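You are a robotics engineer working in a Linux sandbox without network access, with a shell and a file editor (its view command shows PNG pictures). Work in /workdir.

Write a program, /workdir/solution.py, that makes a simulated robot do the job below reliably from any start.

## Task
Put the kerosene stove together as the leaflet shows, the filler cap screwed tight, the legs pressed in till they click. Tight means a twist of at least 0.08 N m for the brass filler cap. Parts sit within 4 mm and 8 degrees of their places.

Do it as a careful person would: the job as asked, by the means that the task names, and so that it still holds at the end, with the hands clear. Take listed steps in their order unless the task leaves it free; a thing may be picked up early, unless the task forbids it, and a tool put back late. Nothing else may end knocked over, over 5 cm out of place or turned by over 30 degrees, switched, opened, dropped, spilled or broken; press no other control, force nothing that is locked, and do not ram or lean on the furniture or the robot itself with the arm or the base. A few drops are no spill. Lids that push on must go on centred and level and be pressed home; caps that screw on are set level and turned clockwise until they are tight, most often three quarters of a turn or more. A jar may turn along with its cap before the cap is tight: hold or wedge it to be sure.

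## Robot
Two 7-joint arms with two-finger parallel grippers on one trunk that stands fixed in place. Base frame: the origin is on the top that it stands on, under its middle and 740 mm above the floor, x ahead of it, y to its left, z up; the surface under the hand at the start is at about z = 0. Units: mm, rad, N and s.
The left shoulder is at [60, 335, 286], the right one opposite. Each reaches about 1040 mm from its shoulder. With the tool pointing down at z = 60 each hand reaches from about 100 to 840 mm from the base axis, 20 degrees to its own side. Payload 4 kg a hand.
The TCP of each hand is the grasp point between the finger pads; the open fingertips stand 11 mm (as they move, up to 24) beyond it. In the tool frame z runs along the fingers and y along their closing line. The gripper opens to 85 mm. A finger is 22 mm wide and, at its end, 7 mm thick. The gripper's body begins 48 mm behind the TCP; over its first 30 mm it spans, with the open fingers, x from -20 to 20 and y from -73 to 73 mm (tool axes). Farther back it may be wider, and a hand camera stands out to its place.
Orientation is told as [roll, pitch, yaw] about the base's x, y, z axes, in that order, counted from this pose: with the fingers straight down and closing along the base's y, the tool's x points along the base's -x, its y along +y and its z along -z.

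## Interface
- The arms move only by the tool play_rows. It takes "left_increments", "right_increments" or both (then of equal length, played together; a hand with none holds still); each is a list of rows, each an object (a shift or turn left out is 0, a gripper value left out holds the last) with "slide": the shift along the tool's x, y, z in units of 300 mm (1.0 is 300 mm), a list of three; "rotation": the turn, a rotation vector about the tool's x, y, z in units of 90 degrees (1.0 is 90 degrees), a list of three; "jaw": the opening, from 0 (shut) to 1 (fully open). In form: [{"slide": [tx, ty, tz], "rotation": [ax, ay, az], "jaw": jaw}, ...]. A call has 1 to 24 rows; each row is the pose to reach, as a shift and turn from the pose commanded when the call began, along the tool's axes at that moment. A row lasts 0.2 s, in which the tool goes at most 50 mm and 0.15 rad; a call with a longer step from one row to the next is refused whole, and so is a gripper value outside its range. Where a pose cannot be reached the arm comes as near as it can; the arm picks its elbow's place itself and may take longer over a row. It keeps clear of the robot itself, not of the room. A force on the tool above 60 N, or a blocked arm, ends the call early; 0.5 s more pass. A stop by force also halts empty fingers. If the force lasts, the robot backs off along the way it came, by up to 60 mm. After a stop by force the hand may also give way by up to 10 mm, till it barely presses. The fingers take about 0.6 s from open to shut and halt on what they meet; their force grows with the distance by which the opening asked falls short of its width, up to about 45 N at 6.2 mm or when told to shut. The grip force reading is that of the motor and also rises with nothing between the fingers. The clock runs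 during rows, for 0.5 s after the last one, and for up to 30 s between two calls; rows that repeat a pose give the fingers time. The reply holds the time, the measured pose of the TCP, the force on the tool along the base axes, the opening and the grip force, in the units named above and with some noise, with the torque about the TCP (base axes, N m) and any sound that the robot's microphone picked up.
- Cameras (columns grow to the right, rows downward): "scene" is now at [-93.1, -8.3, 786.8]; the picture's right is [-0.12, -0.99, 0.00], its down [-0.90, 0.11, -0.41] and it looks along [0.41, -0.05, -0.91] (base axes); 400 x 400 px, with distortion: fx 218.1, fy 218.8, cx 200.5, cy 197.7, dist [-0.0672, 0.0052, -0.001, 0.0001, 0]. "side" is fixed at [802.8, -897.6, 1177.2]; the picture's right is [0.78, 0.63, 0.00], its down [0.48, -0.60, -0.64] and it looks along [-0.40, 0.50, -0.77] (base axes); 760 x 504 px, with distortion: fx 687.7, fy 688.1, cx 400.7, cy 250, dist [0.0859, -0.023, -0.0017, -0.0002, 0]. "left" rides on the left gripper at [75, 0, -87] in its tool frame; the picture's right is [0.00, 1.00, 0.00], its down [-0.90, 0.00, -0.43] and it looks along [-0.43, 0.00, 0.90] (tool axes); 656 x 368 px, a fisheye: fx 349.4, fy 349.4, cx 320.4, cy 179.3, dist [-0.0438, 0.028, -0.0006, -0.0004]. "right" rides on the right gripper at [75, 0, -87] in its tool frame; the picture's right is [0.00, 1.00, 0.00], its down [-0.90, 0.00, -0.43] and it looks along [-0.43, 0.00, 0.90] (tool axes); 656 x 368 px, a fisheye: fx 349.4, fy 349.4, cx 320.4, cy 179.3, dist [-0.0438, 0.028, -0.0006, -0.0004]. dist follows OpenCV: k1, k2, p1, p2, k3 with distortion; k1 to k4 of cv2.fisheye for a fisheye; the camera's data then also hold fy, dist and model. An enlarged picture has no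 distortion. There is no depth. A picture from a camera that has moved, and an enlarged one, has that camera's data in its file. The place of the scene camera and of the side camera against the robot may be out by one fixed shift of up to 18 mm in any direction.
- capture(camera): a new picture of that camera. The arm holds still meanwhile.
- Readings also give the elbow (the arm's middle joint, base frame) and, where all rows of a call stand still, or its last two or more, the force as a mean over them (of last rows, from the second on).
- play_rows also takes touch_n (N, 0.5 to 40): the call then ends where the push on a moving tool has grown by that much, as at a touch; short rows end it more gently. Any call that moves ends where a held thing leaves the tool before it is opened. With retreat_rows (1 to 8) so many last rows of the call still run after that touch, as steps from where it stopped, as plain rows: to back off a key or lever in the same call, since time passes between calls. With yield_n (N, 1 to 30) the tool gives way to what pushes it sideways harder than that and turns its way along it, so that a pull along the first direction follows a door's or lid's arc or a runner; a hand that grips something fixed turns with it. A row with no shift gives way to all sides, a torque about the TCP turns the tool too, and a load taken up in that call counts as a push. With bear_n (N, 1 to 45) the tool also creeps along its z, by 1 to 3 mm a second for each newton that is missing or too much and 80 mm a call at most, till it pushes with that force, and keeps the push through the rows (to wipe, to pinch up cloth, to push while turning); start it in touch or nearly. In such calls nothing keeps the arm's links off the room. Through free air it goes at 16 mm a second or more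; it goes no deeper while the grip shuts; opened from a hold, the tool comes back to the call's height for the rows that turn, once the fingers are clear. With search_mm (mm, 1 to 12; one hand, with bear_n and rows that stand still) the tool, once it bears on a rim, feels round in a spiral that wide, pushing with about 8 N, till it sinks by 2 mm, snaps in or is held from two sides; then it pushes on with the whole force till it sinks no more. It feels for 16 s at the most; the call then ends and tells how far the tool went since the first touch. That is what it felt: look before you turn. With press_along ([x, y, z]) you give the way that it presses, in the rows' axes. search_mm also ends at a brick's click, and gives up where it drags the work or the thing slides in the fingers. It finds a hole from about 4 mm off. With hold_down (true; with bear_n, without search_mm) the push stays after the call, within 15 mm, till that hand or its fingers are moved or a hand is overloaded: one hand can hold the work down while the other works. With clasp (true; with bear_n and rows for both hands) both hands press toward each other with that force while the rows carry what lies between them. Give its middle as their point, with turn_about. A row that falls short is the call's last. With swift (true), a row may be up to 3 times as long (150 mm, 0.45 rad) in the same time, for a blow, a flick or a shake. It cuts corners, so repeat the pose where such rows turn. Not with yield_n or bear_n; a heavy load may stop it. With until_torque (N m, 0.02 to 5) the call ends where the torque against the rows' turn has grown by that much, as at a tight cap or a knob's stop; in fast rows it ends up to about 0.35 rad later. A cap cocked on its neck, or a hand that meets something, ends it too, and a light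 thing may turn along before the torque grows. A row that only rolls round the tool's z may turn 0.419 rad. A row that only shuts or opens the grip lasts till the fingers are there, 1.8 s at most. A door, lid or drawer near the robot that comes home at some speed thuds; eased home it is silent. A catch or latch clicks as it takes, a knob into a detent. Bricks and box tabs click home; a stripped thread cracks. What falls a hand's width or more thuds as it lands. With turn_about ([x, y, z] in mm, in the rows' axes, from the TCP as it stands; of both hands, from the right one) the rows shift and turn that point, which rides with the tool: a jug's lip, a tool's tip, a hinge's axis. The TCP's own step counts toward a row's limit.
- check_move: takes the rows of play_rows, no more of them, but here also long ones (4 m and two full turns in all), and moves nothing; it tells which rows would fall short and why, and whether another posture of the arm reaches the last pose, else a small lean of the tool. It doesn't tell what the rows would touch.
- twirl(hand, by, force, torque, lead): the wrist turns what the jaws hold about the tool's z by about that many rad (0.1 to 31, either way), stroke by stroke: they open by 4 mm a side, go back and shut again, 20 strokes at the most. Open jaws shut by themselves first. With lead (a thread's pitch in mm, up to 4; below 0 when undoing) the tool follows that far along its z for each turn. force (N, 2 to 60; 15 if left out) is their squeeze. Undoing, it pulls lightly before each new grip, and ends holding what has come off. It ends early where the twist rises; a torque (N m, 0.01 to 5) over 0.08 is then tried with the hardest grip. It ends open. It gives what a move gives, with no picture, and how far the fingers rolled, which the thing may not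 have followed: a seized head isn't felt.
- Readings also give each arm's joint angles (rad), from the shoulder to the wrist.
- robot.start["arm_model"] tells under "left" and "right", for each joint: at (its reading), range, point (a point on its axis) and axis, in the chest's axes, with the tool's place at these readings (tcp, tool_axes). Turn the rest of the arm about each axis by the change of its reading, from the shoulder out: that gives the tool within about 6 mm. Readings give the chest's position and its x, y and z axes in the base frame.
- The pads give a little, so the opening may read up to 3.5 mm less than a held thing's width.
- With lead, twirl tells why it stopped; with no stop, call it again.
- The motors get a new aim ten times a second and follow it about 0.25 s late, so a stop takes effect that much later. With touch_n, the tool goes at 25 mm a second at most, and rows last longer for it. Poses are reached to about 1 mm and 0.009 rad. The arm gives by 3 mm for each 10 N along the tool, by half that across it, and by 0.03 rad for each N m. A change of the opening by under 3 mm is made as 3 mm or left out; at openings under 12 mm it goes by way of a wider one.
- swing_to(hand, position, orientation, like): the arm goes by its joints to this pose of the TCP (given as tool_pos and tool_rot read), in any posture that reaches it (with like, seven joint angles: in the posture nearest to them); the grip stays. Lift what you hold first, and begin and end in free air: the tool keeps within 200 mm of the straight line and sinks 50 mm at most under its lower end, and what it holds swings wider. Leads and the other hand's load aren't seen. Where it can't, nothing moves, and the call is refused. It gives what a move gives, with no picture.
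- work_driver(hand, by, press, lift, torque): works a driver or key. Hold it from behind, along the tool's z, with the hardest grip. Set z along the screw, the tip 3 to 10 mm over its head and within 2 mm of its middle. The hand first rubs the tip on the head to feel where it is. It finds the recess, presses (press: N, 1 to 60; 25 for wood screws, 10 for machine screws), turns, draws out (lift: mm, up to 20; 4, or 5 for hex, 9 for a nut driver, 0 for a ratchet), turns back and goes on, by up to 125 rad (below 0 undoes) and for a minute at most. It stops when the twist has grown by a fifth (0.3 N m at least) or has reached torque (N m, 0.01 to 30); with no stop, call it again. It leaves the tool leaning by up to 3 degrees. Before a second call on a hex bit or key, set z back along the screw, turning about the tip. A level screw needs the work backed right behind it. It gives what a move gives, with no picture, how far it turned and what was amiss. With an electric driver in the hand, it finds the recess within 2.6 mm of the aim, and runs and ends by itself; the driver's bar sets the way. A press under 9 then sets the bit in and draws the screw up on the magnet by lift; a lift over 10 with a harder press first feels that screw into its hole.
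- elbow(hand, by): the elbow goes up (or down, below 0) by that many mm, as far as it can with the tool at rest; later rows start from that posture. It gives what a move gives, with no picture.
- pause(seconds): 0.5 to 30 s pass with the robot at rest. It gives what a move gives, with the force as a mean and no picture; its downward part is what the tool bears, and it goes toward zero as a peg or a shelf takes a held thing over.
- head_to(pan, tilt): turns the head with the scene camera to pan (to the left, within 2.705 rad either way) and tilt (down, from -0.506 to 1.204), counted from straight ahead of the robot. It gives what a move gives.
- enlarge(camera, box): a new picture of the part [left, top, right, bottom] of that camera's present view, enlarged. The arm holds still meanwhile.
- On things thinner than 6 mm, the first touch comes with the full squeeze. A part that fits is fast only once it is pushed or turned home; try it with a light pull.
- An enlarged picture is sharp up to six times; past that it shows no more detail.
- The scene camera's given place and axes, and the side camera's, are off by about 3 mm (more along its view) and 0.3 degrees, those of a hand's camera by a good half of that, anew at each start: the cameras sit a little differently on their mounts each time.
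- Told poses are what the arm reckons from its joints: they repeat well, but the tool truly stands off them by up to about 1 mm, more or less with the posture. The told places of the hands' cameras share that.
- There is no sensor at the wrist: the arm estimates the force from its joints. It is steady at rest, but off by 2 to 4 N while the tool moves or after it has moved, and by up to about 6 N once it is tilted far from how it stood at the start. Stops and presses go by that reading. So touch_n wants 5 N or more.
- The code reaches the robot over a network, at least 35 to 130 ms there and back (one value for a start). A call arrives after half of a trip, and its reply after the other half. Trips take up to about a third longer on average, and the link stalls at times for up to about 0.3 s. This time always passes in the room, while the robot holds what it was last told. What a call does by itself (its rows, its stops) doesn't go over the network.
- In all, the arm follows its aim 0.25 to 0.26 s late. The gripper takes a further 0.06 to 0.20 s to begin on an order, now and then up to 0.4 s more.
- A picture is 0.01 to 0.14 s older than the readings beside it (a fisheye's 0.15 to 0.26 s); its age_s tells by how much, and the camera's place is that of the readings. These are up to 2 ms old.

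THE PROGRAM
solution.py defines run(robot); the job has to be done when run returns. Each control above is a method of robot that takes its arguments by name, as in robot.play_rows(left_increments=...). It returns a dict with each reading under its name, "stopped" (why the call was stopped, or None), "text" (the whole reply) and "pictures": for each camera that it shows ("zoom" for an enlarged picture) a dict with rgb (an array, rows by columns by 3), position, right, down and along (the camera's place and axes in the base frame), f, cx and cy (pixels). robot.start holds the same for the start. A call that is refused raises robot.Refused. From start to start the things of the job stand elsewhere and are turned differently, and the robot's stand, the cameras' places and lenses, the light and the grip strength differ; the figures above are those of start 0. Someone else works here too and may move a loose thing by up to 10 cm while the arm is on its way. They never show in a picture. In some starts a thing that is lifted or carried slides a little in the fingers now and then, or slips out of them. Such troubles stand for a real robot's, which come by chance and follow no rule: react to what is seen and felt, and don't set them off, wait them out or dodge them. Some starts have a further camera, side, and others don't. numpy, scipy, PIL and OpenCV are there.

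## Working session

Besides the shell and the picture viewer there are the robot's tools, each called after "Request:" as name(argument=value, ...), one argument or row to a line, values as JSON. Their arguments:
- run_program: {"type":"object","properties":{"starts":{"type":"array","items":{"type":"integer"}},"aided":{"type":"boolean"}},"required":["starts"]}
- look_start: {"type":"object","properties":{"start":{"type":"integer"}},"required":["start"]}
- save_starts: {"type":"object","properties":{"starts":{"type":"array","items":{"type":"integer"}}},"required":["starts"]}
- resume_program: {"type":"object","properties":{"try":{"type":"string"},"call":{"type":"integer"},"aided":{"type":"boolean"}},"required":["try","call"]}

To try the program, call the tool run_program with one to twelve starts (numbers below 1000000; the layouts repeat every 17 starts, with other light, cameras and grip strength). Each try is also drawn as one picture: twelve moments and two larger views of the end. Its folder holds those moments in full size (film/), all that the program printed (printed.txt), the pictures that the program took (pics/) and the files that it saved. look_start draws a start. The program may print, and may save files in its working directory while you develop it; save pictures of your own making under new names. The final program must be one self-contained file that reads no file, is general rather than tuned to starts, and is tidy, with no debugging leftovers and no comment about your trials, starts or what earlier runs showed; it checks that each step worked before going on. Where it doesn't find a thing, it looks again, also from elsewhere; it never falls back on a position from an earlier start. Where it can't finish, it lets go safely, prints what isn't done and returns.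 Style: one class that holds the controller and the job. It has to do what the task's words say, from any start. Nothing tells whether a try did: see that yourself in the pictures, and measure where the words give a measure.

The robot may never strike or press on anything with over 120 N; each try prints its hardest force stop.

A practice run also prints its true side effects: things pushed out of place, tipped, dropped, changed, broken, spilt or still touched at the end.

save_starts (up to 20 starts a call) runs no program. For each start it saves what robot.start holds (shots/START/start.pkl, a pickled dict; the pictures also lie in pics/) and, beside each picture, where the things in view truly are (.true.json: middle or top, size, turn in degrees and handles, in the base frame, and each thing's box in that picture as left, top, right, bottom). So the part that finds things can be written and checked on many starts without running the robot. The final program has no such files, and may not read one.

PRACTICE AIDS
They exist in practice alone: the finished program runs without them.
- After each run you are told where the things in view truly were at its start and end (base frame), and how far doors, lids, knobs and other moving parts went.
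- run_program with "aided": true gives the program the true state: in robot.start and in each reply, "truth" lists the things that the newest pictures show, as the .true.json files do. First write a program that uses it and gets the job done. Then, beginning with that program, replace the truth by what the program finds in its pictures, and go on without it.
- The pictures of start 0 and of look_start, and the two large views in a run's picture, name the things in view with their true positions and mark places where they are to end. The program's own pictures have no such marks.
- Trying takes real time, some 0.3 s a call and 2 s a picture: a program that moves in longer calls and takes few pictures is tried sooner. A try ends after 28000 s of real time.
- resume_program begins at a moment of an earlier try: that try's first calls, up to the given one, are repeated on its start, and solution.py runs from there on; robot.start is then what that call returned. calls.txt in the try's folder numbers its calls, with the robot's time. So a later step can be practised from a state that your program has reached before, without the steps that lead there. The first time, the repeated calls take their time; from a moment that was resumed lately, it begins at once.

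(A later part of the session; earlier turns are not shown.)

```bash
cd /workdir/dev; ls; wc -l src/*.py; ls /workdir/runs | tail -20; cat build.sh say.sh brief.sh ex.sh
```

```text
ba.py
base.py
brief.sh
build.sh
dv.py
ed.py
ex.sh
k0.py
m1.py
m2.py
m3.py
m4.py
meas.py
mont.py
off.py
pl.py
say.sh
src
src_016
state.sh
stove.py
t1.py
t2.py
t_a.py
t_b.py
t_dbg.py
t_state.py
t_survey.py
w.py
x1.py
zs.py
   413 src/a_geometry.py
   158 src/b_vision.py
   279 src/b_vision2.py
    76 src/c_arm.py
    58 src/d_grips.py
   475 src/e_class.py
   511 src/f_parts.py
  1970 total
017_start9
018_start7
018_start9
019_start1
019_start5
020_start1
020_start10
020_start5
020_start6
021_start6
022_start1
022_start3
022_start6
022_start8
023_start0
023_start2
023_start3
023_start4
023_start6
023_start7
#!/bin/bash
cd /workdir/dev; cat src/*.py > stove.py; cat stove.py "$@" > ../solution.py; python3 -m py_compile ../solution.py
#!/bin/bash
# say.sh run : troubles only
for d in /workdir/runs/$1*; do echo "=== $d"; grep -E '^(END|SAY|REFUSED|ANYWHERE|FAULT|Traceback|.*Error)|left the|search_mm|thud|crack|blocked|overload' $d/log.txt | sed 's/; the commanded pose now.*got//; s/ F \[[^]]*\]//' | cut -c1-${2:-220}; done
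#!/bin/bash
# brief.sh run : events only
for d in /workdir/runs/$1*; do echo "=== $d"; grep -E '^(PLAN|TRUTH|END|SAY|REFUSED|ANYWHERE|FAULT|Traceback|.*Error)|twirl|left the|heard|search_mm|thud|crack|sound|blocked|overload' $d/log.txt | sed 's/; the commanded pose now.*got//; s/ F \[[^]]*\]//' | cut -c1-${2:-300}; done
#!/bin/bash
# ex.sh run_start pattern before after [max]: log excerpt
grep -n -m${5:-1} -B$3 -A$4 -E "$2" /workdir/runs/$1/log.txt | grep -v -E '^[0-9]+-  view' | sed 's/.press_along[^]]*\]//; s/; the commanded pose now.*//; s/stopped in row.*changed by as much.*/TOUCH/; s/np.float64//; s/^[0-9]*-//; s/stops so far: [0-9]*//' | cut -c1-${W:-210}
```

```bash
cd /workdir/dev; cat src/e_class.py
```

```text
# ---------------------------------------------------------------- the job

class StoveBuilder:
    """Drives both arms to put the stove together."""

    def __init__(self, robot):
        self.robot, self.now = robot, robot.start
        self.arms = {hand: arm_geometry(self.now["arm_model"][hand], self.now["chest position"]) for hand in HANDS}
        self.pillars = {hand: arm_things(arm, np.zeros(7))[:2] for hand, arm in self.arms.items()}
        self.lenses = {hand: self.now["pictures"][hand] for hand in HANDS}
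        self.mounts = {hand: inverse(self.tool(hand)) @ camera_pose(self.lenses[hand]) for hand in HANDS}
        self.corrections = {hand: np.eye(4) for hand in HANDS}
        self.calibrated = set()
        self.table = table_outline(self.now["pictures"]["scene"])
        self.bounds = elbow_room(self.table)
        self.tank, self.things, self.lost = new_thing("tank"), [], []
        self.held, self.way_out = dict.fromkeys(HANDS), dict.fromkeys(HANDS, Z)
        self.steps = [Record(kind=kind, base=base, place=place, depth=depth, part=None, done=False, tries=0)
                      for kind, base, place, depth in STEPS]
        self.goals, self.shunned = [], []
        self.floor, self.moved, self.snapped = 0.0, True, False

    # ------------------------------------------------------------ readings and moves

    def act(self, control, **arguments):
        """Call a control that moves something, keep its readings, and see that no load has slipped out."""
        self.now = getattr(self.robot, control)(**arguments)
        self.moved = control != "pause"
        self.snapped |= "snap" in self.now["text"]
        for hand, part in self.held.items():
            if part:
                part.pose = self.tool(hand) @ part.in_hand
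                if self.opening(hand) < 0.4 * part.grip.width:
                    self.held[hand] = None
                    self.lose(part)
                    raise RuntimeError(f"the {part.kind} slipped out of the {hand} hand")
        return self.now

    def attempt(self, step, *arguments):
        """Whether a step works.  If not, the pose last gone to is shunned from then on."""
        try:
            step(*arguments)
        except (RuntimeError, self.robot.Refused) as trouble:
            print(trouble)
            self.shunned += self.goals[-1:]
            return False
        return True

    def dislike(self, hand, tool):
        """A cost for tool poses that are like, or right under, those at which something went wrong."""
        return 3 * sum(side == hand and np.linalg.norm((pose - tool)[:2, 3]) < 30 and np.abs(pose - tool)[:3, :3].max() < 0.4
                       for side, pose in self.shunned)

    def tool(self, hand):
        rotation = Rotation.from_euler("xyz", self.now[hand + "_tool_rot"]).as_matrix() @ DOWN
        return frame(self.now[hand + "_tool_pos"], rotation)

    def joints(self, hand):
        return np.array(self.now[hand + "_joint angles"])

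    def opening(self, hand):
        return self.now[hand + "_gripper_width"]

    def rows(self, hand, goal, step):
        """Rows that take the tool straight to a pose, with steps of at most that many mm."""
        move = inverse(self.tool(hand)) @ goal
        rotation = Rotation.from_matrix(move[:3, :3]).as_rotvec()
        count = int(min(24, max(np.linalg.norm(move[:3, 3]) / step, np.linalg.norm(rotation) / 0.12) + 1))
        return [{"slide": (move[:3, 3] * part / 300).tolist(), "rotation": (rotation * part / (np.pi / 2)).tolist()}
                for part in np.arange(1, count + 1) / count]

    def line(self, hand, goal, step=30.0, **options):
        """Move straight to a pose.  Gives why the move was stopped, or None."""
        return self.act("play_rows", **{hand + "_increments": self.rows(hand, goal, step)}, **options)["stopped"]

    def reach(self, hand, goal, tolerance=2.0, point=(0, 0, 0)):
        """Move straight to a pose through free air, and correct till a point of the tool frame is there."""
        for _ in range(4):
            tool = self.tool(hand)
            miss = carried(goal, point) - carried(tool, point)
            askew = Rotation.from_matrix(goal[:3, :3] @ tool[:3, :3].T).magnitude() > 0.013
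            if not askew and np.linalg.norm(miss * (1, 1, 0.4)) < tolerance:
                return
            stopped = self.line(hand, goal if askew else shifted(tool, miss * (1 if np.abs(miss).max() > 1.2 else 0.7)))
            if stopped:
                raise RuntimeError(f"the {hand} hand was stopped: {stopped}")
        if np.linalg.norm(self.tool(hand)[:3, 3] - goal[:3, 3]) > 4:
            raise RuntimeError(f"the {hand} hand fell short")

    def push(self, hand, shift, step, touch):
        """Go straight by a shift until the force has grown by touch.  Gives how many mm were left."""
        goal = shifted(self.tool(hand), shift)
        self.line(hand, goal, step, touch_n=touch)
        return (goal - self.tool(hand))[:3, 3] @ unit(shift)

    def roll(self, hand, angle, step, lead=0.0):
        """Turn the tool about its z, following a thread of that lead."""
        angles = np.linspace(0, angle, int(abs(angle) / step) + 2)[1:]
        rows = [{"slide": [0, 0, lead * a / (2 * np.pi) / 300], "rotation": [0, 0, a / (np.pi / 2)]} for a in angles.tolist()]
        if self.act("play_rows", **{hand + "_increments": rows})["stopped"]:
            raise RuntimeError(f"the {hand} hand was stopped: {self.now['stopped']}")

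    def set_jaw(self, hand, opening):
        self.act("play_rows", **{hand + "_increments": [{"jaw": float(np.clip(opening / 85, 0, 1))}] * 2})

    # ------------------------------------------------------------ paths

    def body(self, hand):
        """An arm's links and its gripper as things."""
        gripper = Record(kind="hand", model=hand_model(round(self.opening(hand))), pose=self.tool(hand))
        return arm_things(self.arms[hand], self.joints(hand)) + [gripper]

    def standing(self, *but):
        """The things that are in no hand, but for those named."""
        return [thing for thing in self.things if not any(thing is other for other in (*but, *self.held.values()))]

    def of_kind(self, kind):
        return [thing for thing in self.things if thing.kind == kind]

    def stove(self, *but):
        """The tank and the parts that are on it, but for those named."""
        return [self.tank] + [thing for thing in self.standing(self.tank, *but) if thing.fitted]

    def from_walls(self, places):
        """For each set of places of an arm's joints, how far the arm stays inside its bounds."""
        return -(outside(self.bounds, places[:, 3:]) + (58, 52, 52, 100, 75)).max(1)

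    def room(self, hand, joints, other_arm, floor=0.0):
        """The least distances from an arm with its load, over the postures: to the things, and to the robot or the walls."""
        places, tools = forward(self.arms[hand], joints)
        points = hand_model(round(self.opening(hand))).skin[::5]
        if self.held[hand]:
            points = np.vstack([points, carried(self.held[hand].in_hand, self.held[hand].model.skin[::5])])
        points, things, robot = carried(tools, points), self.standing(), [MAST, *other_arm]
        balls, radii = arm_balls(places)
        return np.array([
            min(gap(points, things), gap(balls[:, 6:], things, radii[6:]), points[..., 2].min() - floor),
            min(gap(points, [self.pillars[hand][0], *robot], 8.0), gap(balls[:, 6:], robot, radii[6:] + 8),
                self.from_walls(places).min())])

    def posture(self, hand, tool, near):
        """The handiest joint angles for a tool pose when coming from others, and their cost."""
        joints, cost = postures(self.arms[hand], tool)
        if len(joints):
            cost = cost + np.abs(joints - near) @ (0.2, 0.2, 0.2, 0.2, 0.2, 0.2, 0.1)
            cost[self.from_walls(forward(self.arms[hand], joints)[0]) < 15] = np.inf
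        return (joints[cost.argmin()], cost.min()) if np.isfinite(cost).any() else (None, np.inf)

    def sweep(self, first, last):
        """The postures that a swing goes through."""
        return np.linspace(first, last, int(np.abs(last - first) @ (25, 25, 15, 20, 12, 12, 6)) + 2)

    def route(self, hand, here, goal, other_arm):
        """A free way from a posture to a tool pose: how far to rise first, and the postures to swing through."""
        start, at_start = forward(self.arms[hand], here)[1][0], self.room(hand, here, other_arm)
        shoulder = self.arms[hand].points[1]
        middle = (start[:3, 3] + goal[:3, 3]) / 2 - shoulder
        detours = [None] + [tool_pose(shoulder + polar(400, np.arctan2(middle[1], middle[0]) * share, 90), yaw)
                            for share in (1, 0) for yaw in (np.pi, np.pi / 2, -np.pi / 2)]
        for detour in detours:
            close = []
            for height in np.arange(min(start[2, 3], goal[2, 3]), 420, 30):
                rise, above = max(0, height - start[2, 3]), shifted(goal, Z * max(0, height - goal[2, 3]))
                stops = [here if rise < 1 else self.posture(hand, shifted(start, rise * Z), here)[0]]
                for pose in (detour, above, goal):
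                    if pose is not None and stops[-1] is not None:
                        stops.append(self.posture(hand, pose, stops[-1])[0])
                if stops[-1] is None or np.abs(stops[-1] - stops[-2])[[3, 5, 6]].max() > 1.2:
                    continue
                up, *swings, down = (self.sweep(a, b) for a, b in zip([here, *stops], stops))
                at_goal = np.maximum(self.room(hand, stops[-1], other_arm), (-np.inf, 4))
                at_ends = self.room(hand, np.vstack([up, down]), other_arm)
                if any(at_ends < np.minimum(np.minimum(at_start, at_goal) - 1, 4)):
                    break
                free = self.room(hand, np.vstack(swings), other_arm, self.floor)
                if free[0] > 1 and all(free > np.minimum(at_ends - 1.5, 14)):
                    close.append((free[0], rise, swings))
                    if free[0] > 14:
                        break
            if close:
                return max(close, key=lambda way: way[0])[1:]
        return None

    def can_get(self, hand, here, goal):
        """Whether there is a way from a posture to a tool pose once the other arm has moved aside."""
        return self.route(hand, here, goal, self.pillars[OTHER[hand]]) is not None

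    def travel(self, hand, goal):
        """Bring the tool to a pose by a free way, moving the other arm aside if need be."""
        self.goals.append((hand, goal))
        route = self.route(hand, self.joints(hand), goal, self.body(OTHER[hand]))
        if route is None:
            self.park(OTHER[hand], goal)
            route = self.route(hand, self.joints(hand), goal, self.body(OTHER[hand]))
        if route is None:
            raise RuntimeError(f"the {hand} hand has no free way")
        self.follow(hand, route, goal)

    def swing(self, hand, first, last):
        """Go from one posture to another by the joints or, where the robot will not, in short straight moves."""
        tools = forward(self.arms[hand], np.linspace(first, last, int(np.abs(last - first).max() / 0.2) + 2))[1]
        angles = Rotation.from_matrix(tools[-1, :3, :3] @ DOWN).as_euler("xyz")
        try:
            self.act("swing_to", hand=hand, position=tools[-1, :3, 3].tolist(), orientation=angles.tolist(), like=last.tolist())
        except self.robot.Refused:
            for tool in tools[1:]:
                self.reach(hand, tool, 5.0)
        else:
            if self.now["stopped"]:
                raise RuntimeError(f"the {hand} hand was stopped: {self.now['stopped']}")

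    def follow(self, hand, route, goal):
        rise, paths = route
        self.reach(hand, shifted(self.tool(hand), rise * Z), 5.0)
        for path in paths:
            stops = np.linspace(path[0], path[-1], int(np.abs(path[-1] - path[0])[:6].max() / 1.1) + 2)
            for first, last in zip(stops, stops[1:]):
                self.swing(hand, first, last)
        self.reach(hand, goal, 3.0)

    def park(self, hand, *busy):
        """Take an arm up and away from the stove and from the poses that the other one needs."""
        other_arm, shoulder, choices = self.body(OTHER[hand]), self.arms[hand].points[1], []
        avoided = np.array([pose[:3, 3] for pose in busy] + [thing.pose[:3, 3] for thing in self.of_kind("tank")])
        for bearing in np.arange(-30, 106, 15) * DEG * np.sign(shoulder[1]):
            for radius in (260, 340):
                place = shoulder + polar(radius, bearing, 105)
                apart = np.linalg.norm((avoided - place)[:, :2], axis=1).min(initial=420)
                for yaw in np.arange(0, 360, 45) * DEG:
                    tool = tool_pose(place, yaw)
                    joints, cost = self.posture(hand, tool, self.joints(hand))
                    if joints is not None and self.room(hand, joints, other_arm).min() > 15:
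                        choices.append((cost - apart / 60, len(choices), tool))
        for _, _, tool in sorted(choices)[:15]:
            route = self.route(hand, self.joints(hand), tool, other_arm)
            if route:
                return self.follow(hand, route, tool)
        raise RuntimeError(f"the {hand} arm cannot get out of the way")

    def take_turn(self, hand, *busy):
        """See that the other arm leaves this one room at the stove and at the poses."""
        other = OTHER[hand]
        tool = self.tool(other)
        places = [pose[:3, 3] for pose in busy] + [thing.pose[:3, 3] for thing in self.of_kind("tank")]
        if tool[2, 3] < 330 or any(np.linalg.norm((place - tool[:3, 3])[:2]) < 300 for place in places):
            self.park(other, *busy)

    # ------------------------------------------------------------ looking

    def eye(self, hand, tool):
        return tool @ self.mounts[hand] @ self.corrections[hand]

    def view(self, hand, points=None):
        """A picture of a hand's camera: all of it, or enlarged around some points."""
        if self.moved:
            self.act("pause", seconds=0.5)
        if points is None:
            picture, scale = self.robot.capture(camera=hand)["pictures"][hand], 1.0
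        else:
            picture = self.robot.enlarge(camera=hand, box=self.window(hand, points))["pictures"]["zoom"]
            scale = min(1.0, np.linalg.norm(points.mean(0) - picture["position"]) / picture["f"] / FINEST)
        robot = [MAST, *self.body(OTHER[hand]), *[self.body(hand)[k] for k in (0, 1, 4)]]
        return Record(rgb=cv2.resize(picture["rgb"], None, fx=scale, fy=scale, interpolation=cv2.INTER_AREA),
                      pose=camera_pose(picture) @ self.corrections[hand], f=picture["f"] * scale,
                      centre=(picture["cx"] * scale - 0.5, picture["cy"] * scale - 0.5), robot=robot, cache={},
                      fisheye=picture["dist"] if picture.get("model") == "fisheye" else None)

    def window(self, hand, points):
        """The box of a hand camera's picture that holds the points."""
        lens = self.lenses[hand]
        whole = Record(pose=self.eye(hand, self.tool(hand)), f=lens["f"], centre=(lens["cx"], lens["cy"]), fisheye=lens["dist"])
        pixels, size = project(whole, points), np.array(lens["rgb"].shape[1::-1])
        low, high = np.clip(pixels.min(0), 0, size), np.clip(pixels.max(0), 0, size)
        half = np.minimum(max((high - low).max() / 2 + 6, 50), size / 2)
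        middle = np.clip((low + high) / 2, half, size - half)
        return [int(value) for value in (*(middle - half), *(middle + half))]

    def around(self, thing, margin):
        """Points that span a thing and a margin around it."""
        return np.vstack([surface(thing)[::3] + margin * way for way in (X, -X, Y, -Y)])

    def vantage(self, target, spot, hands=HANDS, sides=()):
        """The hand and tool pose that best bring a target, in plain sight, to a spot of the tool frame.

        It is seen from above, or from one of the directions given as sides.
        """
        choices = []
        for hand in hands:
            for lean in np.array([0, -20, 20, -40, 40]) * DEG:
                for yaw in np.arange(0, 360, 30) * DEG:
                    tool = tool_pose(target, yaw, lean) @ frame(-np.array(spot))
                    joints, cost = self.posture(hand, tool, self.joints(hand))
                    if joints is not None:
                        sight = self.eye(hand, tool)[:3, 3] - target
                        cost += min((8 * angle_between(sight, side) for side in sides), default=2 * angle_between(sight, Z))
                        cost += np.linalg.norm(target - self.arms[hand].points[1]) / 150 + self.dislike(hand, tool)
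                        choices.append((cost, len(choices), hand, tool, joints))
        probes = target + np.array([(0, 0, 0), (12, 0, 0), (-12, 0, 0), (0, 12, 0), (0, -12, 0)])
        blockers = [MAST, *self.standing(), *(pillar[0] for pillar in self.pillars.values())]
        for _, _, hand, tool, joints in sorted(choices):
            if self.room(hand, joints, self.pillars[OTHER[hand]], self.floor).min() > 20 \
                    and hidden(probes, self.eye(hand, tool)[:3, 3], blockers).mean() < 0.5 \
                    and self.can_get(hand, self.joints(hand), tool):
                return hand, tool
        return None, None

    def go_to_see(self, target, spot, hands=HANDS, sides=()):
        """Take a camera to a vantage on a target.  Gives its hand."""
        for _ in range(3):
            hand, tool = self.vantage(target, spot, hands, sides)
            if hand and self.attempt(self.take_turn, hand, tool, frame(target)) and self.attempt(self.travel, hand, tool):
                return hand
        raise RuntimeError("a place cannot be looked at")

    def look_from(self, sides, target, distance, points):
        """An enlarged picture of some points, taken that far from a target and from one of the sides."""
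        return self.view(self.go_to_see(target, (0, 0, distance), sides=sides), points)

    # ------------------------------------------------------------ finding things

    def find(self, wanted, near=None, looks=20):
        """Look over the table from high up, from a place outward, till the wanted groups of things are found.

        Gives those that are still missing.
        """
        spots, views, missing = grid(self.table, 50) + 15 * Z, [], list(wanted)
        interest = np.ones(len(spots))
        if near is not None:
            interest = 0.02 + np.exp(-((spots - near)[:, :2] ** 2).sum(1) / 120 ** 2)
        closeness = np.exp(-((spots[:, None] - spots) ** 2).sum(2) / (200 if near is None else 90) ** 2)
        self.floor = max(sought.model.high[2] for sought in missing) + 20
        while missing and looks:
            unseen = interest * np.prod([1 - 0.9 * clarity(view, spots, self.things) for view in views], axis=0)
            best = (closeness @ unseen).argmax()
            interest, looks = interest * (1 - 0.6 * closeness[best]), looks - 1
            self.attempt(self.scan, spots[best], views, missing)
        self.floor = 0.0
        return missing

    def scan(self, target, views, missing):
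        """Look at a part of the table, and take what shows there off the list of missing groups."""
        hand, tool = self.vantage(target, (-90, 0, 345))
        if not hand:
            return
        self.travel(hand, tool)
        views.append(self.view(hand))
        for sought in list(missing):
            seen = self.spot(hand, sought, views)
            if seen:
                self.admit(sought, seen.pose)
                missing[:] = [other for other in missing if other is not sought]

    def spot(self, hand, sought, views):
        """Where the last view shows a thing, if an enlarged picture bears it out."""
        if sought.kind == "leaflet":
            return next((seen for seen in search(sought, views, self.things, self.table)[:1]
                         if seen.merit > SURE and seen.shown > 0.8), None)
        for guess in search(sought, views[-1:], self.things, self.table)[:2]:
            if guess.merit > SURE / 3 and guess.shown > 0.6:
                closer = self.view(hand, self.around(guess, 25))
                area = square(middle(guess), guess.model.size * 0.7 + 15)
                for seen in search(sought, [closer], self.things, area, [guess.pose])[:1]:
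                    if seen.merit > SURE and seen.shown > 0.6:
                        return seen
        return None

    def admit(self, found, pose):
        """Note a group of things as being at a pose."""
        found.pose, self.things = pose, self.standing(*found.members) + found.members
        for member, place in zip(found.members, found.places):
            member.pose = pose @ place
            if member.kind in REVERSIBLE and member.pose[2, 2] < -0.1:
                member.pose = upended(member)

    def examine(self, found):
        """Look at a group on the table from its broad side, to tell which way round it is.  Gives whether it is there."""
        centre, size = middle(found), found.model.size
        across = np.append(np.linalg.eigh(np.cov(surface(found)[:, :2].T))[1][:, 0], 0)
        sides = [Z + 0.8 * across, Z - 0.8 * across] if size < 150 else [Z]
        view = self.look_from(sides, crown(found), 140 + size / 3, self.around(found, 25))
        guesses = [twisted(found.pose, np.array([0, 0, 0, 0, 0, yaw]), centre) for yaw in np.arange(0, 360, 60) * DEG]
        sights = [seen for seen in search(found, [view], self.standing(*found.members), square(centre, 0.7 * size + 15), guesses)
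                  if seen.merit > SURE and np.linalg.norm(middle(seen) - centre) < 10 + size / 6]
        if sights:
            self.admit(found, max((seen for seen in sights if seen.merit > 0.7 * sights[0].merit),
                                  key=lambda seen: seen.support).pose)
        return bool(sights)

    def hunt(self, sought, near):
        """Look from all round for a part that may lie on or against others near a place.  Gives whether it is there."""
        if np.linalg.norm((near - middle(self.tank))[:2]) < 125:
            near = (near + 2 * middle(self.tank)) / 3
        radius = 115 + sought.model.size / 4
        around = [thing for thing in self.things if thing.kind != "leaflet"
                  and np.linalg.norm((middle(thing) - near)[:2]) < radius + 30]
        target = np.append(near[:2], max([crown(thing)[2] for thing in around], default=20))
        points = np.array([near * (1, 1, 0) + polar(radius, angle, z) for angle in range(7) for z in (0, target[2] + 20)])
        views = [self.look_from([polar(0.7, angle, 1)], target, 200, points) for angle in np.array([45, 135, 225, 315]) * DEG]
        for view in views if around else ():
            register(view, around, self.standing(*around))
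        seen = search_anywhere(sought.model, views, self.things, near, radius, sought.guesses)
        if seen.merit > SURE:
            self.admit(sought, seen.pose)
            sought.members[0].strayed = True
        return seen.merit > SURE

    def lose(self, part):
        """Note that a part has to be looked for."""
        sought = group([part], STANCES[part.kind])
        sought.guesses = [part.pose, part.origin] if hasattr(part, "origin") else [part.pose]
        self.lost.append(sought)
        part.fitted, part.strayed, part.block, part.relaid = False, False, None, 0
        for step in self.steps:
            if step.part is part:
                step.part, step.done = None, False

    def doubt(self, thing):
        """Give up on a thing's place: first together with all that it stands on, the next time by itself."""
        if thing is self.tank or (thing.fitted and not thing.doubted):
            self.lost.append(group(self.stove()))
        elif thing.block and not thing.doubted:
            self.lost.append(group([thing.block] + [pin for pin in self.things if pin.block is thing.block]))
        else:
            self.lose(thing)
        thing.doubted = True
        raise RuntimeError(f"the {thing.kind} is not where it was")

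    def retrieve(self, sought):
        """Find a lost group again: near its last place, then all over the table and on the stove."""
        for looks, near in ((2, middle(sought)), (20, middle(self.tank))):
            self.things = self.standing(*sought.members)
            if not self.find([sought], middle(sought), looks):
                if self.examine(sought):
                    return
                self.things, near = self.standing(*sought.members), middle(sought)
            if hasattr(sought, "guesses") and self.hunt(sought, near):
                return
        raise RuntimeError(f"the {sought.kind} cannot be found")

    def survey(self):
        """Find the tank, the leaflet and all the parts."""
        for hand in HANDS:
            self.set_jaw(hand, 85)
            self.line(hand, shifted(self.tool(hand), Z * max(0, 370 - self.tool(hand)[2, 3])))
        singles = [group([new_thing(kind)]) for kind in ("wide tube", "narrow tube", "spreader", "cap", "rest", "rest", "rest")]
        tank = group([self.tank])
        missing = self.find([tank, group([new_thing("leaflet")]), group([new_thing("ring")]), stand("leg"), stand("wick"), *singles])
        if any(sought.kind in ("tank", "leaflet") for sought in missing):
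            raise RuntimeError("the tank or the leaflet cannot be found")
        missing += [found for found in [*singles[-3:], tank] if not any(found is m for m in missing) and not self.examine(found)]
        for sought in missing:
            if sought.kind in STANCES:
                self.lose(sought.members[0])
            else:
                self.lost.append(sought)

    def calibrate(self, hand):
        """Find how a camera truly sits on its hand, by turning it above the tank."""
        tank, sights = self.tank, []
        self.go_to_see(crown(tank), (0, 0, 190), [hand])
        wrist, others = self.joints(hand), self.standing(tank)
        for last in sorted((-2.0, 0.0, 2.0), key=lambda angle: -angle * np.sign(wrist[6])):
            joints = np.append(wrist[:6], last + 0.5 * np.sign(wrist[6]))
            self.travel(hand, forward(self.arms[hand], joints)[1][0])
            view = self.view(hand, carried(tank.pose, [polar(98, angle, 60) for angle in np.arange(0, 6.3, 0.4)]))
            seen = Record(model=tank.model, pose=tank.pose)
            if fit([view], seen, others, freedom_of([7 * X, 7 * Y, 4 * Z], [2 * DEG * Z])) > 0.3:
                sights.append((view, seen))
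        if len(sights) < 3:
            self.doubt(tank)
        tank.pose, change = hand_eye(sights, others, shifted(sights[-1][1].pose, -Z * sights[-1][1].pose[2, 3]))
        self.corrections[hand] = self.corrections[hand] @ change
        self.calibrated.add(hand)
```

```bash
cd /workdir/dev; sed -n 1,260p src/f_parts.py
```

```text
    # ------------------------------------------------------------ choosing a grip

    def hold(self, hand, part, poses, grip, near, costs=0.0, taking=False):
        """The handiest way to hold a part by a grip at one of the poses, in reach and touching nothing."""
        shut = hand_model(round(grip.width)).skin
        costs = np.repeat(np.broadcast_to(costs, len(poses)), len(spins(part.model)))
        poses = (np.array(poses)[:, None] @ spins(part.model)).reshape(-1, 4, 4)
        tools = poses @ grip.tool
        tilts = np.arccos(np.clip(-tools[:, 2, 2], -1, 1))
        level = np.minimum(carried(poses, part.model.skin)[..., 2].min(1), 0)
        fair = (tilts < 95 * DEG) & (np.abs(tools[:, 2, 1]) < 0.75) & ((shut @ tools[:, 2, :3].T).min(0) + tools[:, 2, 3] > level + 0.3)
        costs, choices, best = costs + 4 * tilts + 4 * np.abs(tools[:, 2, 1]), [], None
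        for number in [k for k in np.argsort(costs) if fair[k]][:48]:
            joints, cost = self.posture(hand, tools[number], near)
            if joints is not None:
                choices.append(Record(cost=cost + costs[number], tool=tools[number], pose=poses[number], joints=joints))
        for choice in sorted(choices, key=lambda choice: choice.cost):
            if best and best.cost <= choice.cost:
                break
            if self.vet(hand, part, grip, choice, taking) and (not best or choice.cost < best.cost) \
                    and self.can_get(hand, near, shifted(choice.tool, 70 * choice.way)):
                best = choice
        return best

    def vet(self, hand, part, grip, hold, taking):
        """Whether the hand can get to a hold and away.  Notes the ways in and out, and adds to its cost."""
        others, tool, itself = self.standing(part), hold.tool, Record(model=part.model, pose=hold.pose)
        fingers = carried(tool, hand_model(round(grip.width + grip.spare)).skin)
        balls, radii = arm_balls(forward(self.arms[hand], hold.joints)[0])
        pillar = self.pillars[OTHER[hand]]
        from_robot = min(gap(fingers, [MAST, self.pillars[hand][0]], reach=35), gap(fingers + [[0 * Z], [150 * Z]], pillar, 3.0),
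                         gap(balls[:, 6:], [MAST, *pillar], radii[6:] + 6))
        if from_robot < 12 or gap(balls[:, 6:], others, radii[6:]) < 11 \
                or gap(carried(tool, hand_model(round(grip.width)).skin), others, reach=1) < 0.3:
            return False
        hold.cost += (35 - from_robot) / 10 + self.dislike(hand, tool)

        def room_along(way):
            if self.posture(hand, shifted(tool, 110 * way), hold.joints)[0] is None:
                return 0.0
            swept = fingers + np.array([0, 12, 30, 60])[:, None, None] * way
            return min(gap(swept, others, reach=12), 4 * gap(swept, [itself], reach=3) + 1)

        back, up = -tool[:3, 2], unit(Z - tool[:3, 1] * tool[2, 1]) if taking else Z
        free = above = room_along(up)
        hold.way, hold.lift = up, Z
        if taking and back @ up < 0.99:
            behind = room_along(back)
            if behind > min(above, 3):
                hold.way, free = back, behind
            if part.strayed and (above < 1 or gap(surface(part) + 20 * Z, others) < -2):
                hold.lift, above = back, behind
                hold.cost += 3 * (gap(surface(part) + 20 * back, others) < -2)
        foot = carried(hold.pose, sole(part.model)) + 12 * Z
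        hold.cost += (12 - free) / 4 + 4 * hidden(foot, self.eye(hand, tool)[:3, 3], others).mean()
        return min(free, above) > 1

    def plan(self, part, targets, costs):
        """The hand, the grip and the holds with which to take a part and to put it at one of the targets."""
        poses = [part.pose]
        if part.kind in REVERSIBLE and part.pose[2, 2] < 0.7:
            poses.append(upended(part))

        def least(grip, ends, more=0.0):
            tools = np.array(ends)[:, None] @ spins(part.model) @ grip.tool
            return (4 * np.arccos(np.clip(-tools[..., 2, 2], -1, 1)).min(1) + more).min()

        best, enough = None, np.inf
        for bound, _, grip in sorted((grip.cost + least(grip, poses) + least(grip, targets, costs), number, grip)
                                     for number, grip in enumerate(GRIPS[part.kind])):
            if bound > enough:
                break
            for hand in HANDS:
                take = self.hold(hand, part, poses, grip, self.joints(hand), taking=True)
                put = take and self.hold(hand, part, targets, grip, take.joints, costs)
                if put and (not best or grip.cost + take.cost + put.cost < best.cost):
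                    best = Record(cost=grip.cost + take.cost + put.cost, hand=hand, grip=grip, take=take, put=put)
                    enough = min(enough, bound + 4.5, best.cost - 1)
        return best

    def free_spots(self, part):
        """A few clear places on the table, near a part, at which both hands are at ease."""
        spots = grid(self.table, 25)
        obstacles = [MAST, *self.standing(part), *(pillar[0] for pillar in self.pillars.values())]
        taken = np.vstack([surface(thing)[::4, :2] for thing in obstacles])
        room = np.minimum(cKDTree(taken).query(spots[:, :2])[0], -outside(self.table, spots) - 50) - part.model.size / 2
        stretch = sum(np.abs(np.linalg.norm((spots - arm.points[1])[:, :2], axis=1) - 430) for arm in self.arms.values())
        away = np.linalg.norm((spots - middle(part))[:, :2], axis=1)
        merit = 4 * np.minimum(room, 75) - 0.3 * stretch - 0.2 * np.abs(away - 120) - np.maximum(250 - spots[:, 0], 0)
        for _ in range(4):
            spot = spots[merit.argmax()]
            merit[np.linalg.norm(spots - spot, axis=1) < 110] = -np.inf
            yield spot

    def plan_aside(self, part):
        """A plan for laying a part down at a clear place, as nearly upright as can be."""
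        stances = [frame(rotation=turn(Z, yaw)) @ shifted(stance, -carried(stance, part.model.centre) * (1, 1, 0))
                   for stance in STANCES[part.kind]
                   for yaw in np.arange(0, 360, 45 if part.model.fold or abs(stance[2, 2]) < 0.99 else 360) * DEG]
        costs = 8.0 * np.arccos([stance[2, 2] for stance in stances])
        plans = (self.plan(part, [shifted(stance, spot) for stance in stances], costs) for spot in self.free_spots(part))
        return next((plan for plan in plans if plan), None)

    def plan_fitting(self, part, step, seat):
        """A plan for putting a part into a seat or, if that is deep, far enough for it to drop home."""
        targets = [seat, shifted(seat, (step.depth - 14) * Z)] if step.depth > 30 else [seat]
        return self.plan(part, targets, 6.0 * np.arange(len(targets)))

    def is_handy(self, part):
        """Whether a part can be taken from above by one of its usual grips."""
        return any(self.hold(hand, part, [part.pose], grip, self.joints(hand), taking=True)
                   for grip in GRIPS[part.kind] if grip.cost == 0 and grip.tool[2, 2] < -0.85 for hand in HANDS)

    def hemmed_in(self, step, seat):
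        """The loose parts that would no longer be handy once a step is done."""
        near = [part for part in self.things if part.kind in STANDING_UP and part.kind != step.kind and not part.fitted
                and part.relaid < 2 and np.linalg.norm((middle(part) - seat[:3, 3])[:2]) < 280]
        self.things.append(new_thing(step.kind, seat))
        near = [part for part in near if not self.is_handy(part)]
        self.things.pop()
        return [part for part in near if self.is_handy(part)]

    def choose(self, step, seat):
        """The part to move next for a step, a plan for it, and whether that only lays it down handier.

        So are laid down parts that the step would hem in, and those that cannot go straight to
        their seat, or only with the hand nearly level.
        """
        for part in self.hemmed_in(step, seat):
            if plan := self.plan_aside(part):
                return part, plan, True
        loose = sorted((thing for thing in self.of_kind(step.kind) if not thing.fitted),
                       key=lambda part: np.linalg.norm(middle(part) - seat[:3, 3]))
        for parts in ([part for part in loose if part.strayed], [part for part in loose if not part.strayed]):
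            steep = []
            for part in parts:
                plan = self.plan_fitting(part, step, seat)
                if plan and (plan.put.tool[2, 2] < -0.64 or part.relaid > 1 or part.kind not in STANDING_UP):
                    return part, plan, False
                steep += [(part, plan, False)] if plan else []
            for part in parts:
                if plan := self.plan_aside(part):
                    return part, plan, True
            if steep:
                return steep[0]
        raise RuntimeError(f"no {step.kind} can be reached")

    # ------------------------------------------------------------ taking and putting

    def sight(self, hand, thing, shift, earlier=()):
        """Look at a thing that stands within so many mm of where it is known, and note its place."""
        views = [*earlier, self.view(hand, self.around(thing, shift + 4))]
        seen = Record(model=thing.model, pose=thing.pose)
        freedom = np.vstack([on_table(thing, shift, shift * DEG), freedom_of([(1.2 if earlier else 0.3) * Z])])
        fit(views, seen, self.standing(thing), freedom)
        if refine(views[-1:], Record(**vars(seen)), self.standing(thing), freedom) < 0.3:
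            self.doubt(thing)
        thing.pose = seen.pose
        return views

    def straddle(self, hand, part, grip, way=Z):
        """Bring the open fingers round a part, coming against a way."""
        tips = carried(part.pose @ grip.tool, (0, 0, finger_reach(grip.width)))
        clear = min(((surface(part) - tips) @ way).max(), 45) + 8
        self.set_jaw(hand, grip.width + grip.spare)
        self.travel(hand, shifted(part.pose @ grip.tool, way * (clear + max(62, 115 - crown(part)[2]))))
        self.way_out[hand] = way
        views = self.sight(hand, part, 10)
        self.reach(hand, shifted(part.pose @ grip.tool, way * clear), 1.5)
        self.sight(hand, part, 2.5, views)
        self.reach(hand, shifted(part.pose @ grip.tool, way * clear), 0.7)
        left = (self.tool(hand) - part.pose @ grip.tool)[:3, 3] @ way
        if self.push(hand, -left * way, 4.0, 9) > 2.5:
            raise RuntimeError(f"the fingers ran into something at the {part.kind}")

    def grasp(self, hand, part, grip):
        self.set_jaw(hand, 0)
        if abs(self.opening(hand) - grip.width + 0.5) > 3.5:
            raise RuntimeError(f"the fingers did not shut on the {part.kind}")

    def pick(self, hand, part, grip, hold):
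        part.pose = hold.pose
        self.straddle(hand, part, grip, hold.way)
        self.grasp(hand, part, grip)
        part.origin, part.grip, part.in_hand = part.pose, grip, inverse(self.tool(hand)) @ part.pose
        part.in_hand[1, 3] = inverse(grip.tool)[1, 3]
        self.held[hand], width = part, self.opening(hand)
        if self.push(hand, hold.lift * (80 - 35 * hold.lift[2]), 10.0, 20) > 10 or abs(self.opening(hand) - width) > 3:
            raise RuntimeError(f"the {part.kind} did not come up with the hand")
        self.way_out[hand] = Z

    def ahead(self, hand, tool):
        """The level direction in which a hand's camera looks past the fingers."""
        level = unit(np.cross(tool[:3, 1], Z))
        return level * np.sign(level @ (tool - self.eye(hand, tool))[:3, 3])

    def outlook(self, hand, entry):
        """A pose of the held part near the one at which it enters its seat, from which the seat can be seen."""
        part, choices = self.held[hand], []
        mouth, tool = carried(entry, sole(part.model)), entry @ inverse(part.in_hand)
        gripper = hand_model(round(self.opening(hand)))
        for aside in (0, 10, 20, 35, -35, -60):
            for height in (15, 25, 40):
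                shift = aside * self.ahead(hand, tool) + height * Z
                load = [Record(model=part.model, pose=shifted(entry, shift)), Record(model=gripper, pose=shifted(tool, shift))]
                if aside == 0 or min(gap(surface(thing), self.standing()) for thing in load) > 6:
                    covered = hidden(mouth, self.eye(hand, load[1].pose)[:3, 3], load).mean()
                    choices.append((covered + np.linalg.norm(shift) / 150, len(choices), load[0].pose))
        return min(choices)[2]

    def see_in_hand(self, hand, view):
        """Note how the held part sits between the fingers, in which it may have slid or swung."""
        part, tool, sights = self.held[hand], self.tool(hand), []
        x, y, z = tool[:3, :3].T
        tips, across = carried(tool, (0, 0, finger_reach(part.grip.width) - 7)), np.cross(y, Z)
        for slid, swung in [(0, 0.0)] + [(slid, swung) for swung in (0.0, -0.3, 0.3, -0.6, 0.6) for slid in (3, 12, 21)]:
            seen = Record(model=part.model, pose=twisted(shifted(part.pose, -slid * Z), np.append(0 * y, swung * y), tips))
            slide, swing, rock = (5.0, 0.17, 0.03 + slid / 200) if slid else (1.0, 0.015, 0.012)
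            turns = [np.append(np.cross(axis, middle(seen) - tips), axis) for axis in (swing * y, rock * across)]
            support = fit([view], seen, self.standing(), np.vstack([freedom_of([1.2 * x, 1.8 * y, 1.2 * z, slide * Z]), *turns]))
            sights.append((support - 0.08 * (slid > 0), len(sights), seen.pose))
            if sights[-1][0] > 0.47:
                break
        support, _, pose = max(sights)
        if support < 0.25:
            raise RuntimeError(f"the {part.kind} does not sit in the hand as it did")
        part.pose, part.in_hand = pose, inverse(tool) @ pose

    def shift_stove(self, view, bases, shift, *others):
        """Fit some parts of the stove to a view, and note the whole as moved.  Gives their move, or None."""
        for size in (1, 3):
            seen = group(bases)
            freedom = freedom_of([size * shift * X, size * shift * Y, 1.5 * Z], [size * shift * 0.004 * Z])
            if fit([view], seen, [*self.standing(*bases), *others], freedom) > 0.3:
                change = seen.pose @ inverse(bases[0].pose)
                for thing in self.stove():
                    thing.pose = shifted(change @ thing.pose, -change[2, 3] * Z)
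                return change
        return self.doubt(bases[0])

    def aim(self, hand, bases, entry):
        """Look at the held part and at the things that take it.  Gives their move since they were last seen."""
        part = self.held[hand]
        mouth = carried(entry, sole(part.model))
        view = self.view(hand, np.vstack([self.around(part, 15), *(mouth + 35 * way for way in (X, -X, Y, -Y))]))
        self.see_in_hand(hand, view)
        return self.shift_stove(view, bases, 4, part)

    def hover(self, hand, pose, tolerance=2.0):
        """Move the held part straight to a pose."""
        part = self.held[hand]
        self.reach(hand, pose @ inverse(part.in_hand), tolerance, part.in_hand[:3, 3])

    def seat_as_held(self, hand, seat):
        """The turn of a seat at which the held part can be put in, as it now sits in the fingers."""
        part = self.held[hand]
        grip = Record(tool=inverse(part.in_hand), width=part.grip.width, spare=part.grip.spare)
        hold = self.hold(hand, part, [seat], grip, self.joints(hand))
        if not hold:
```

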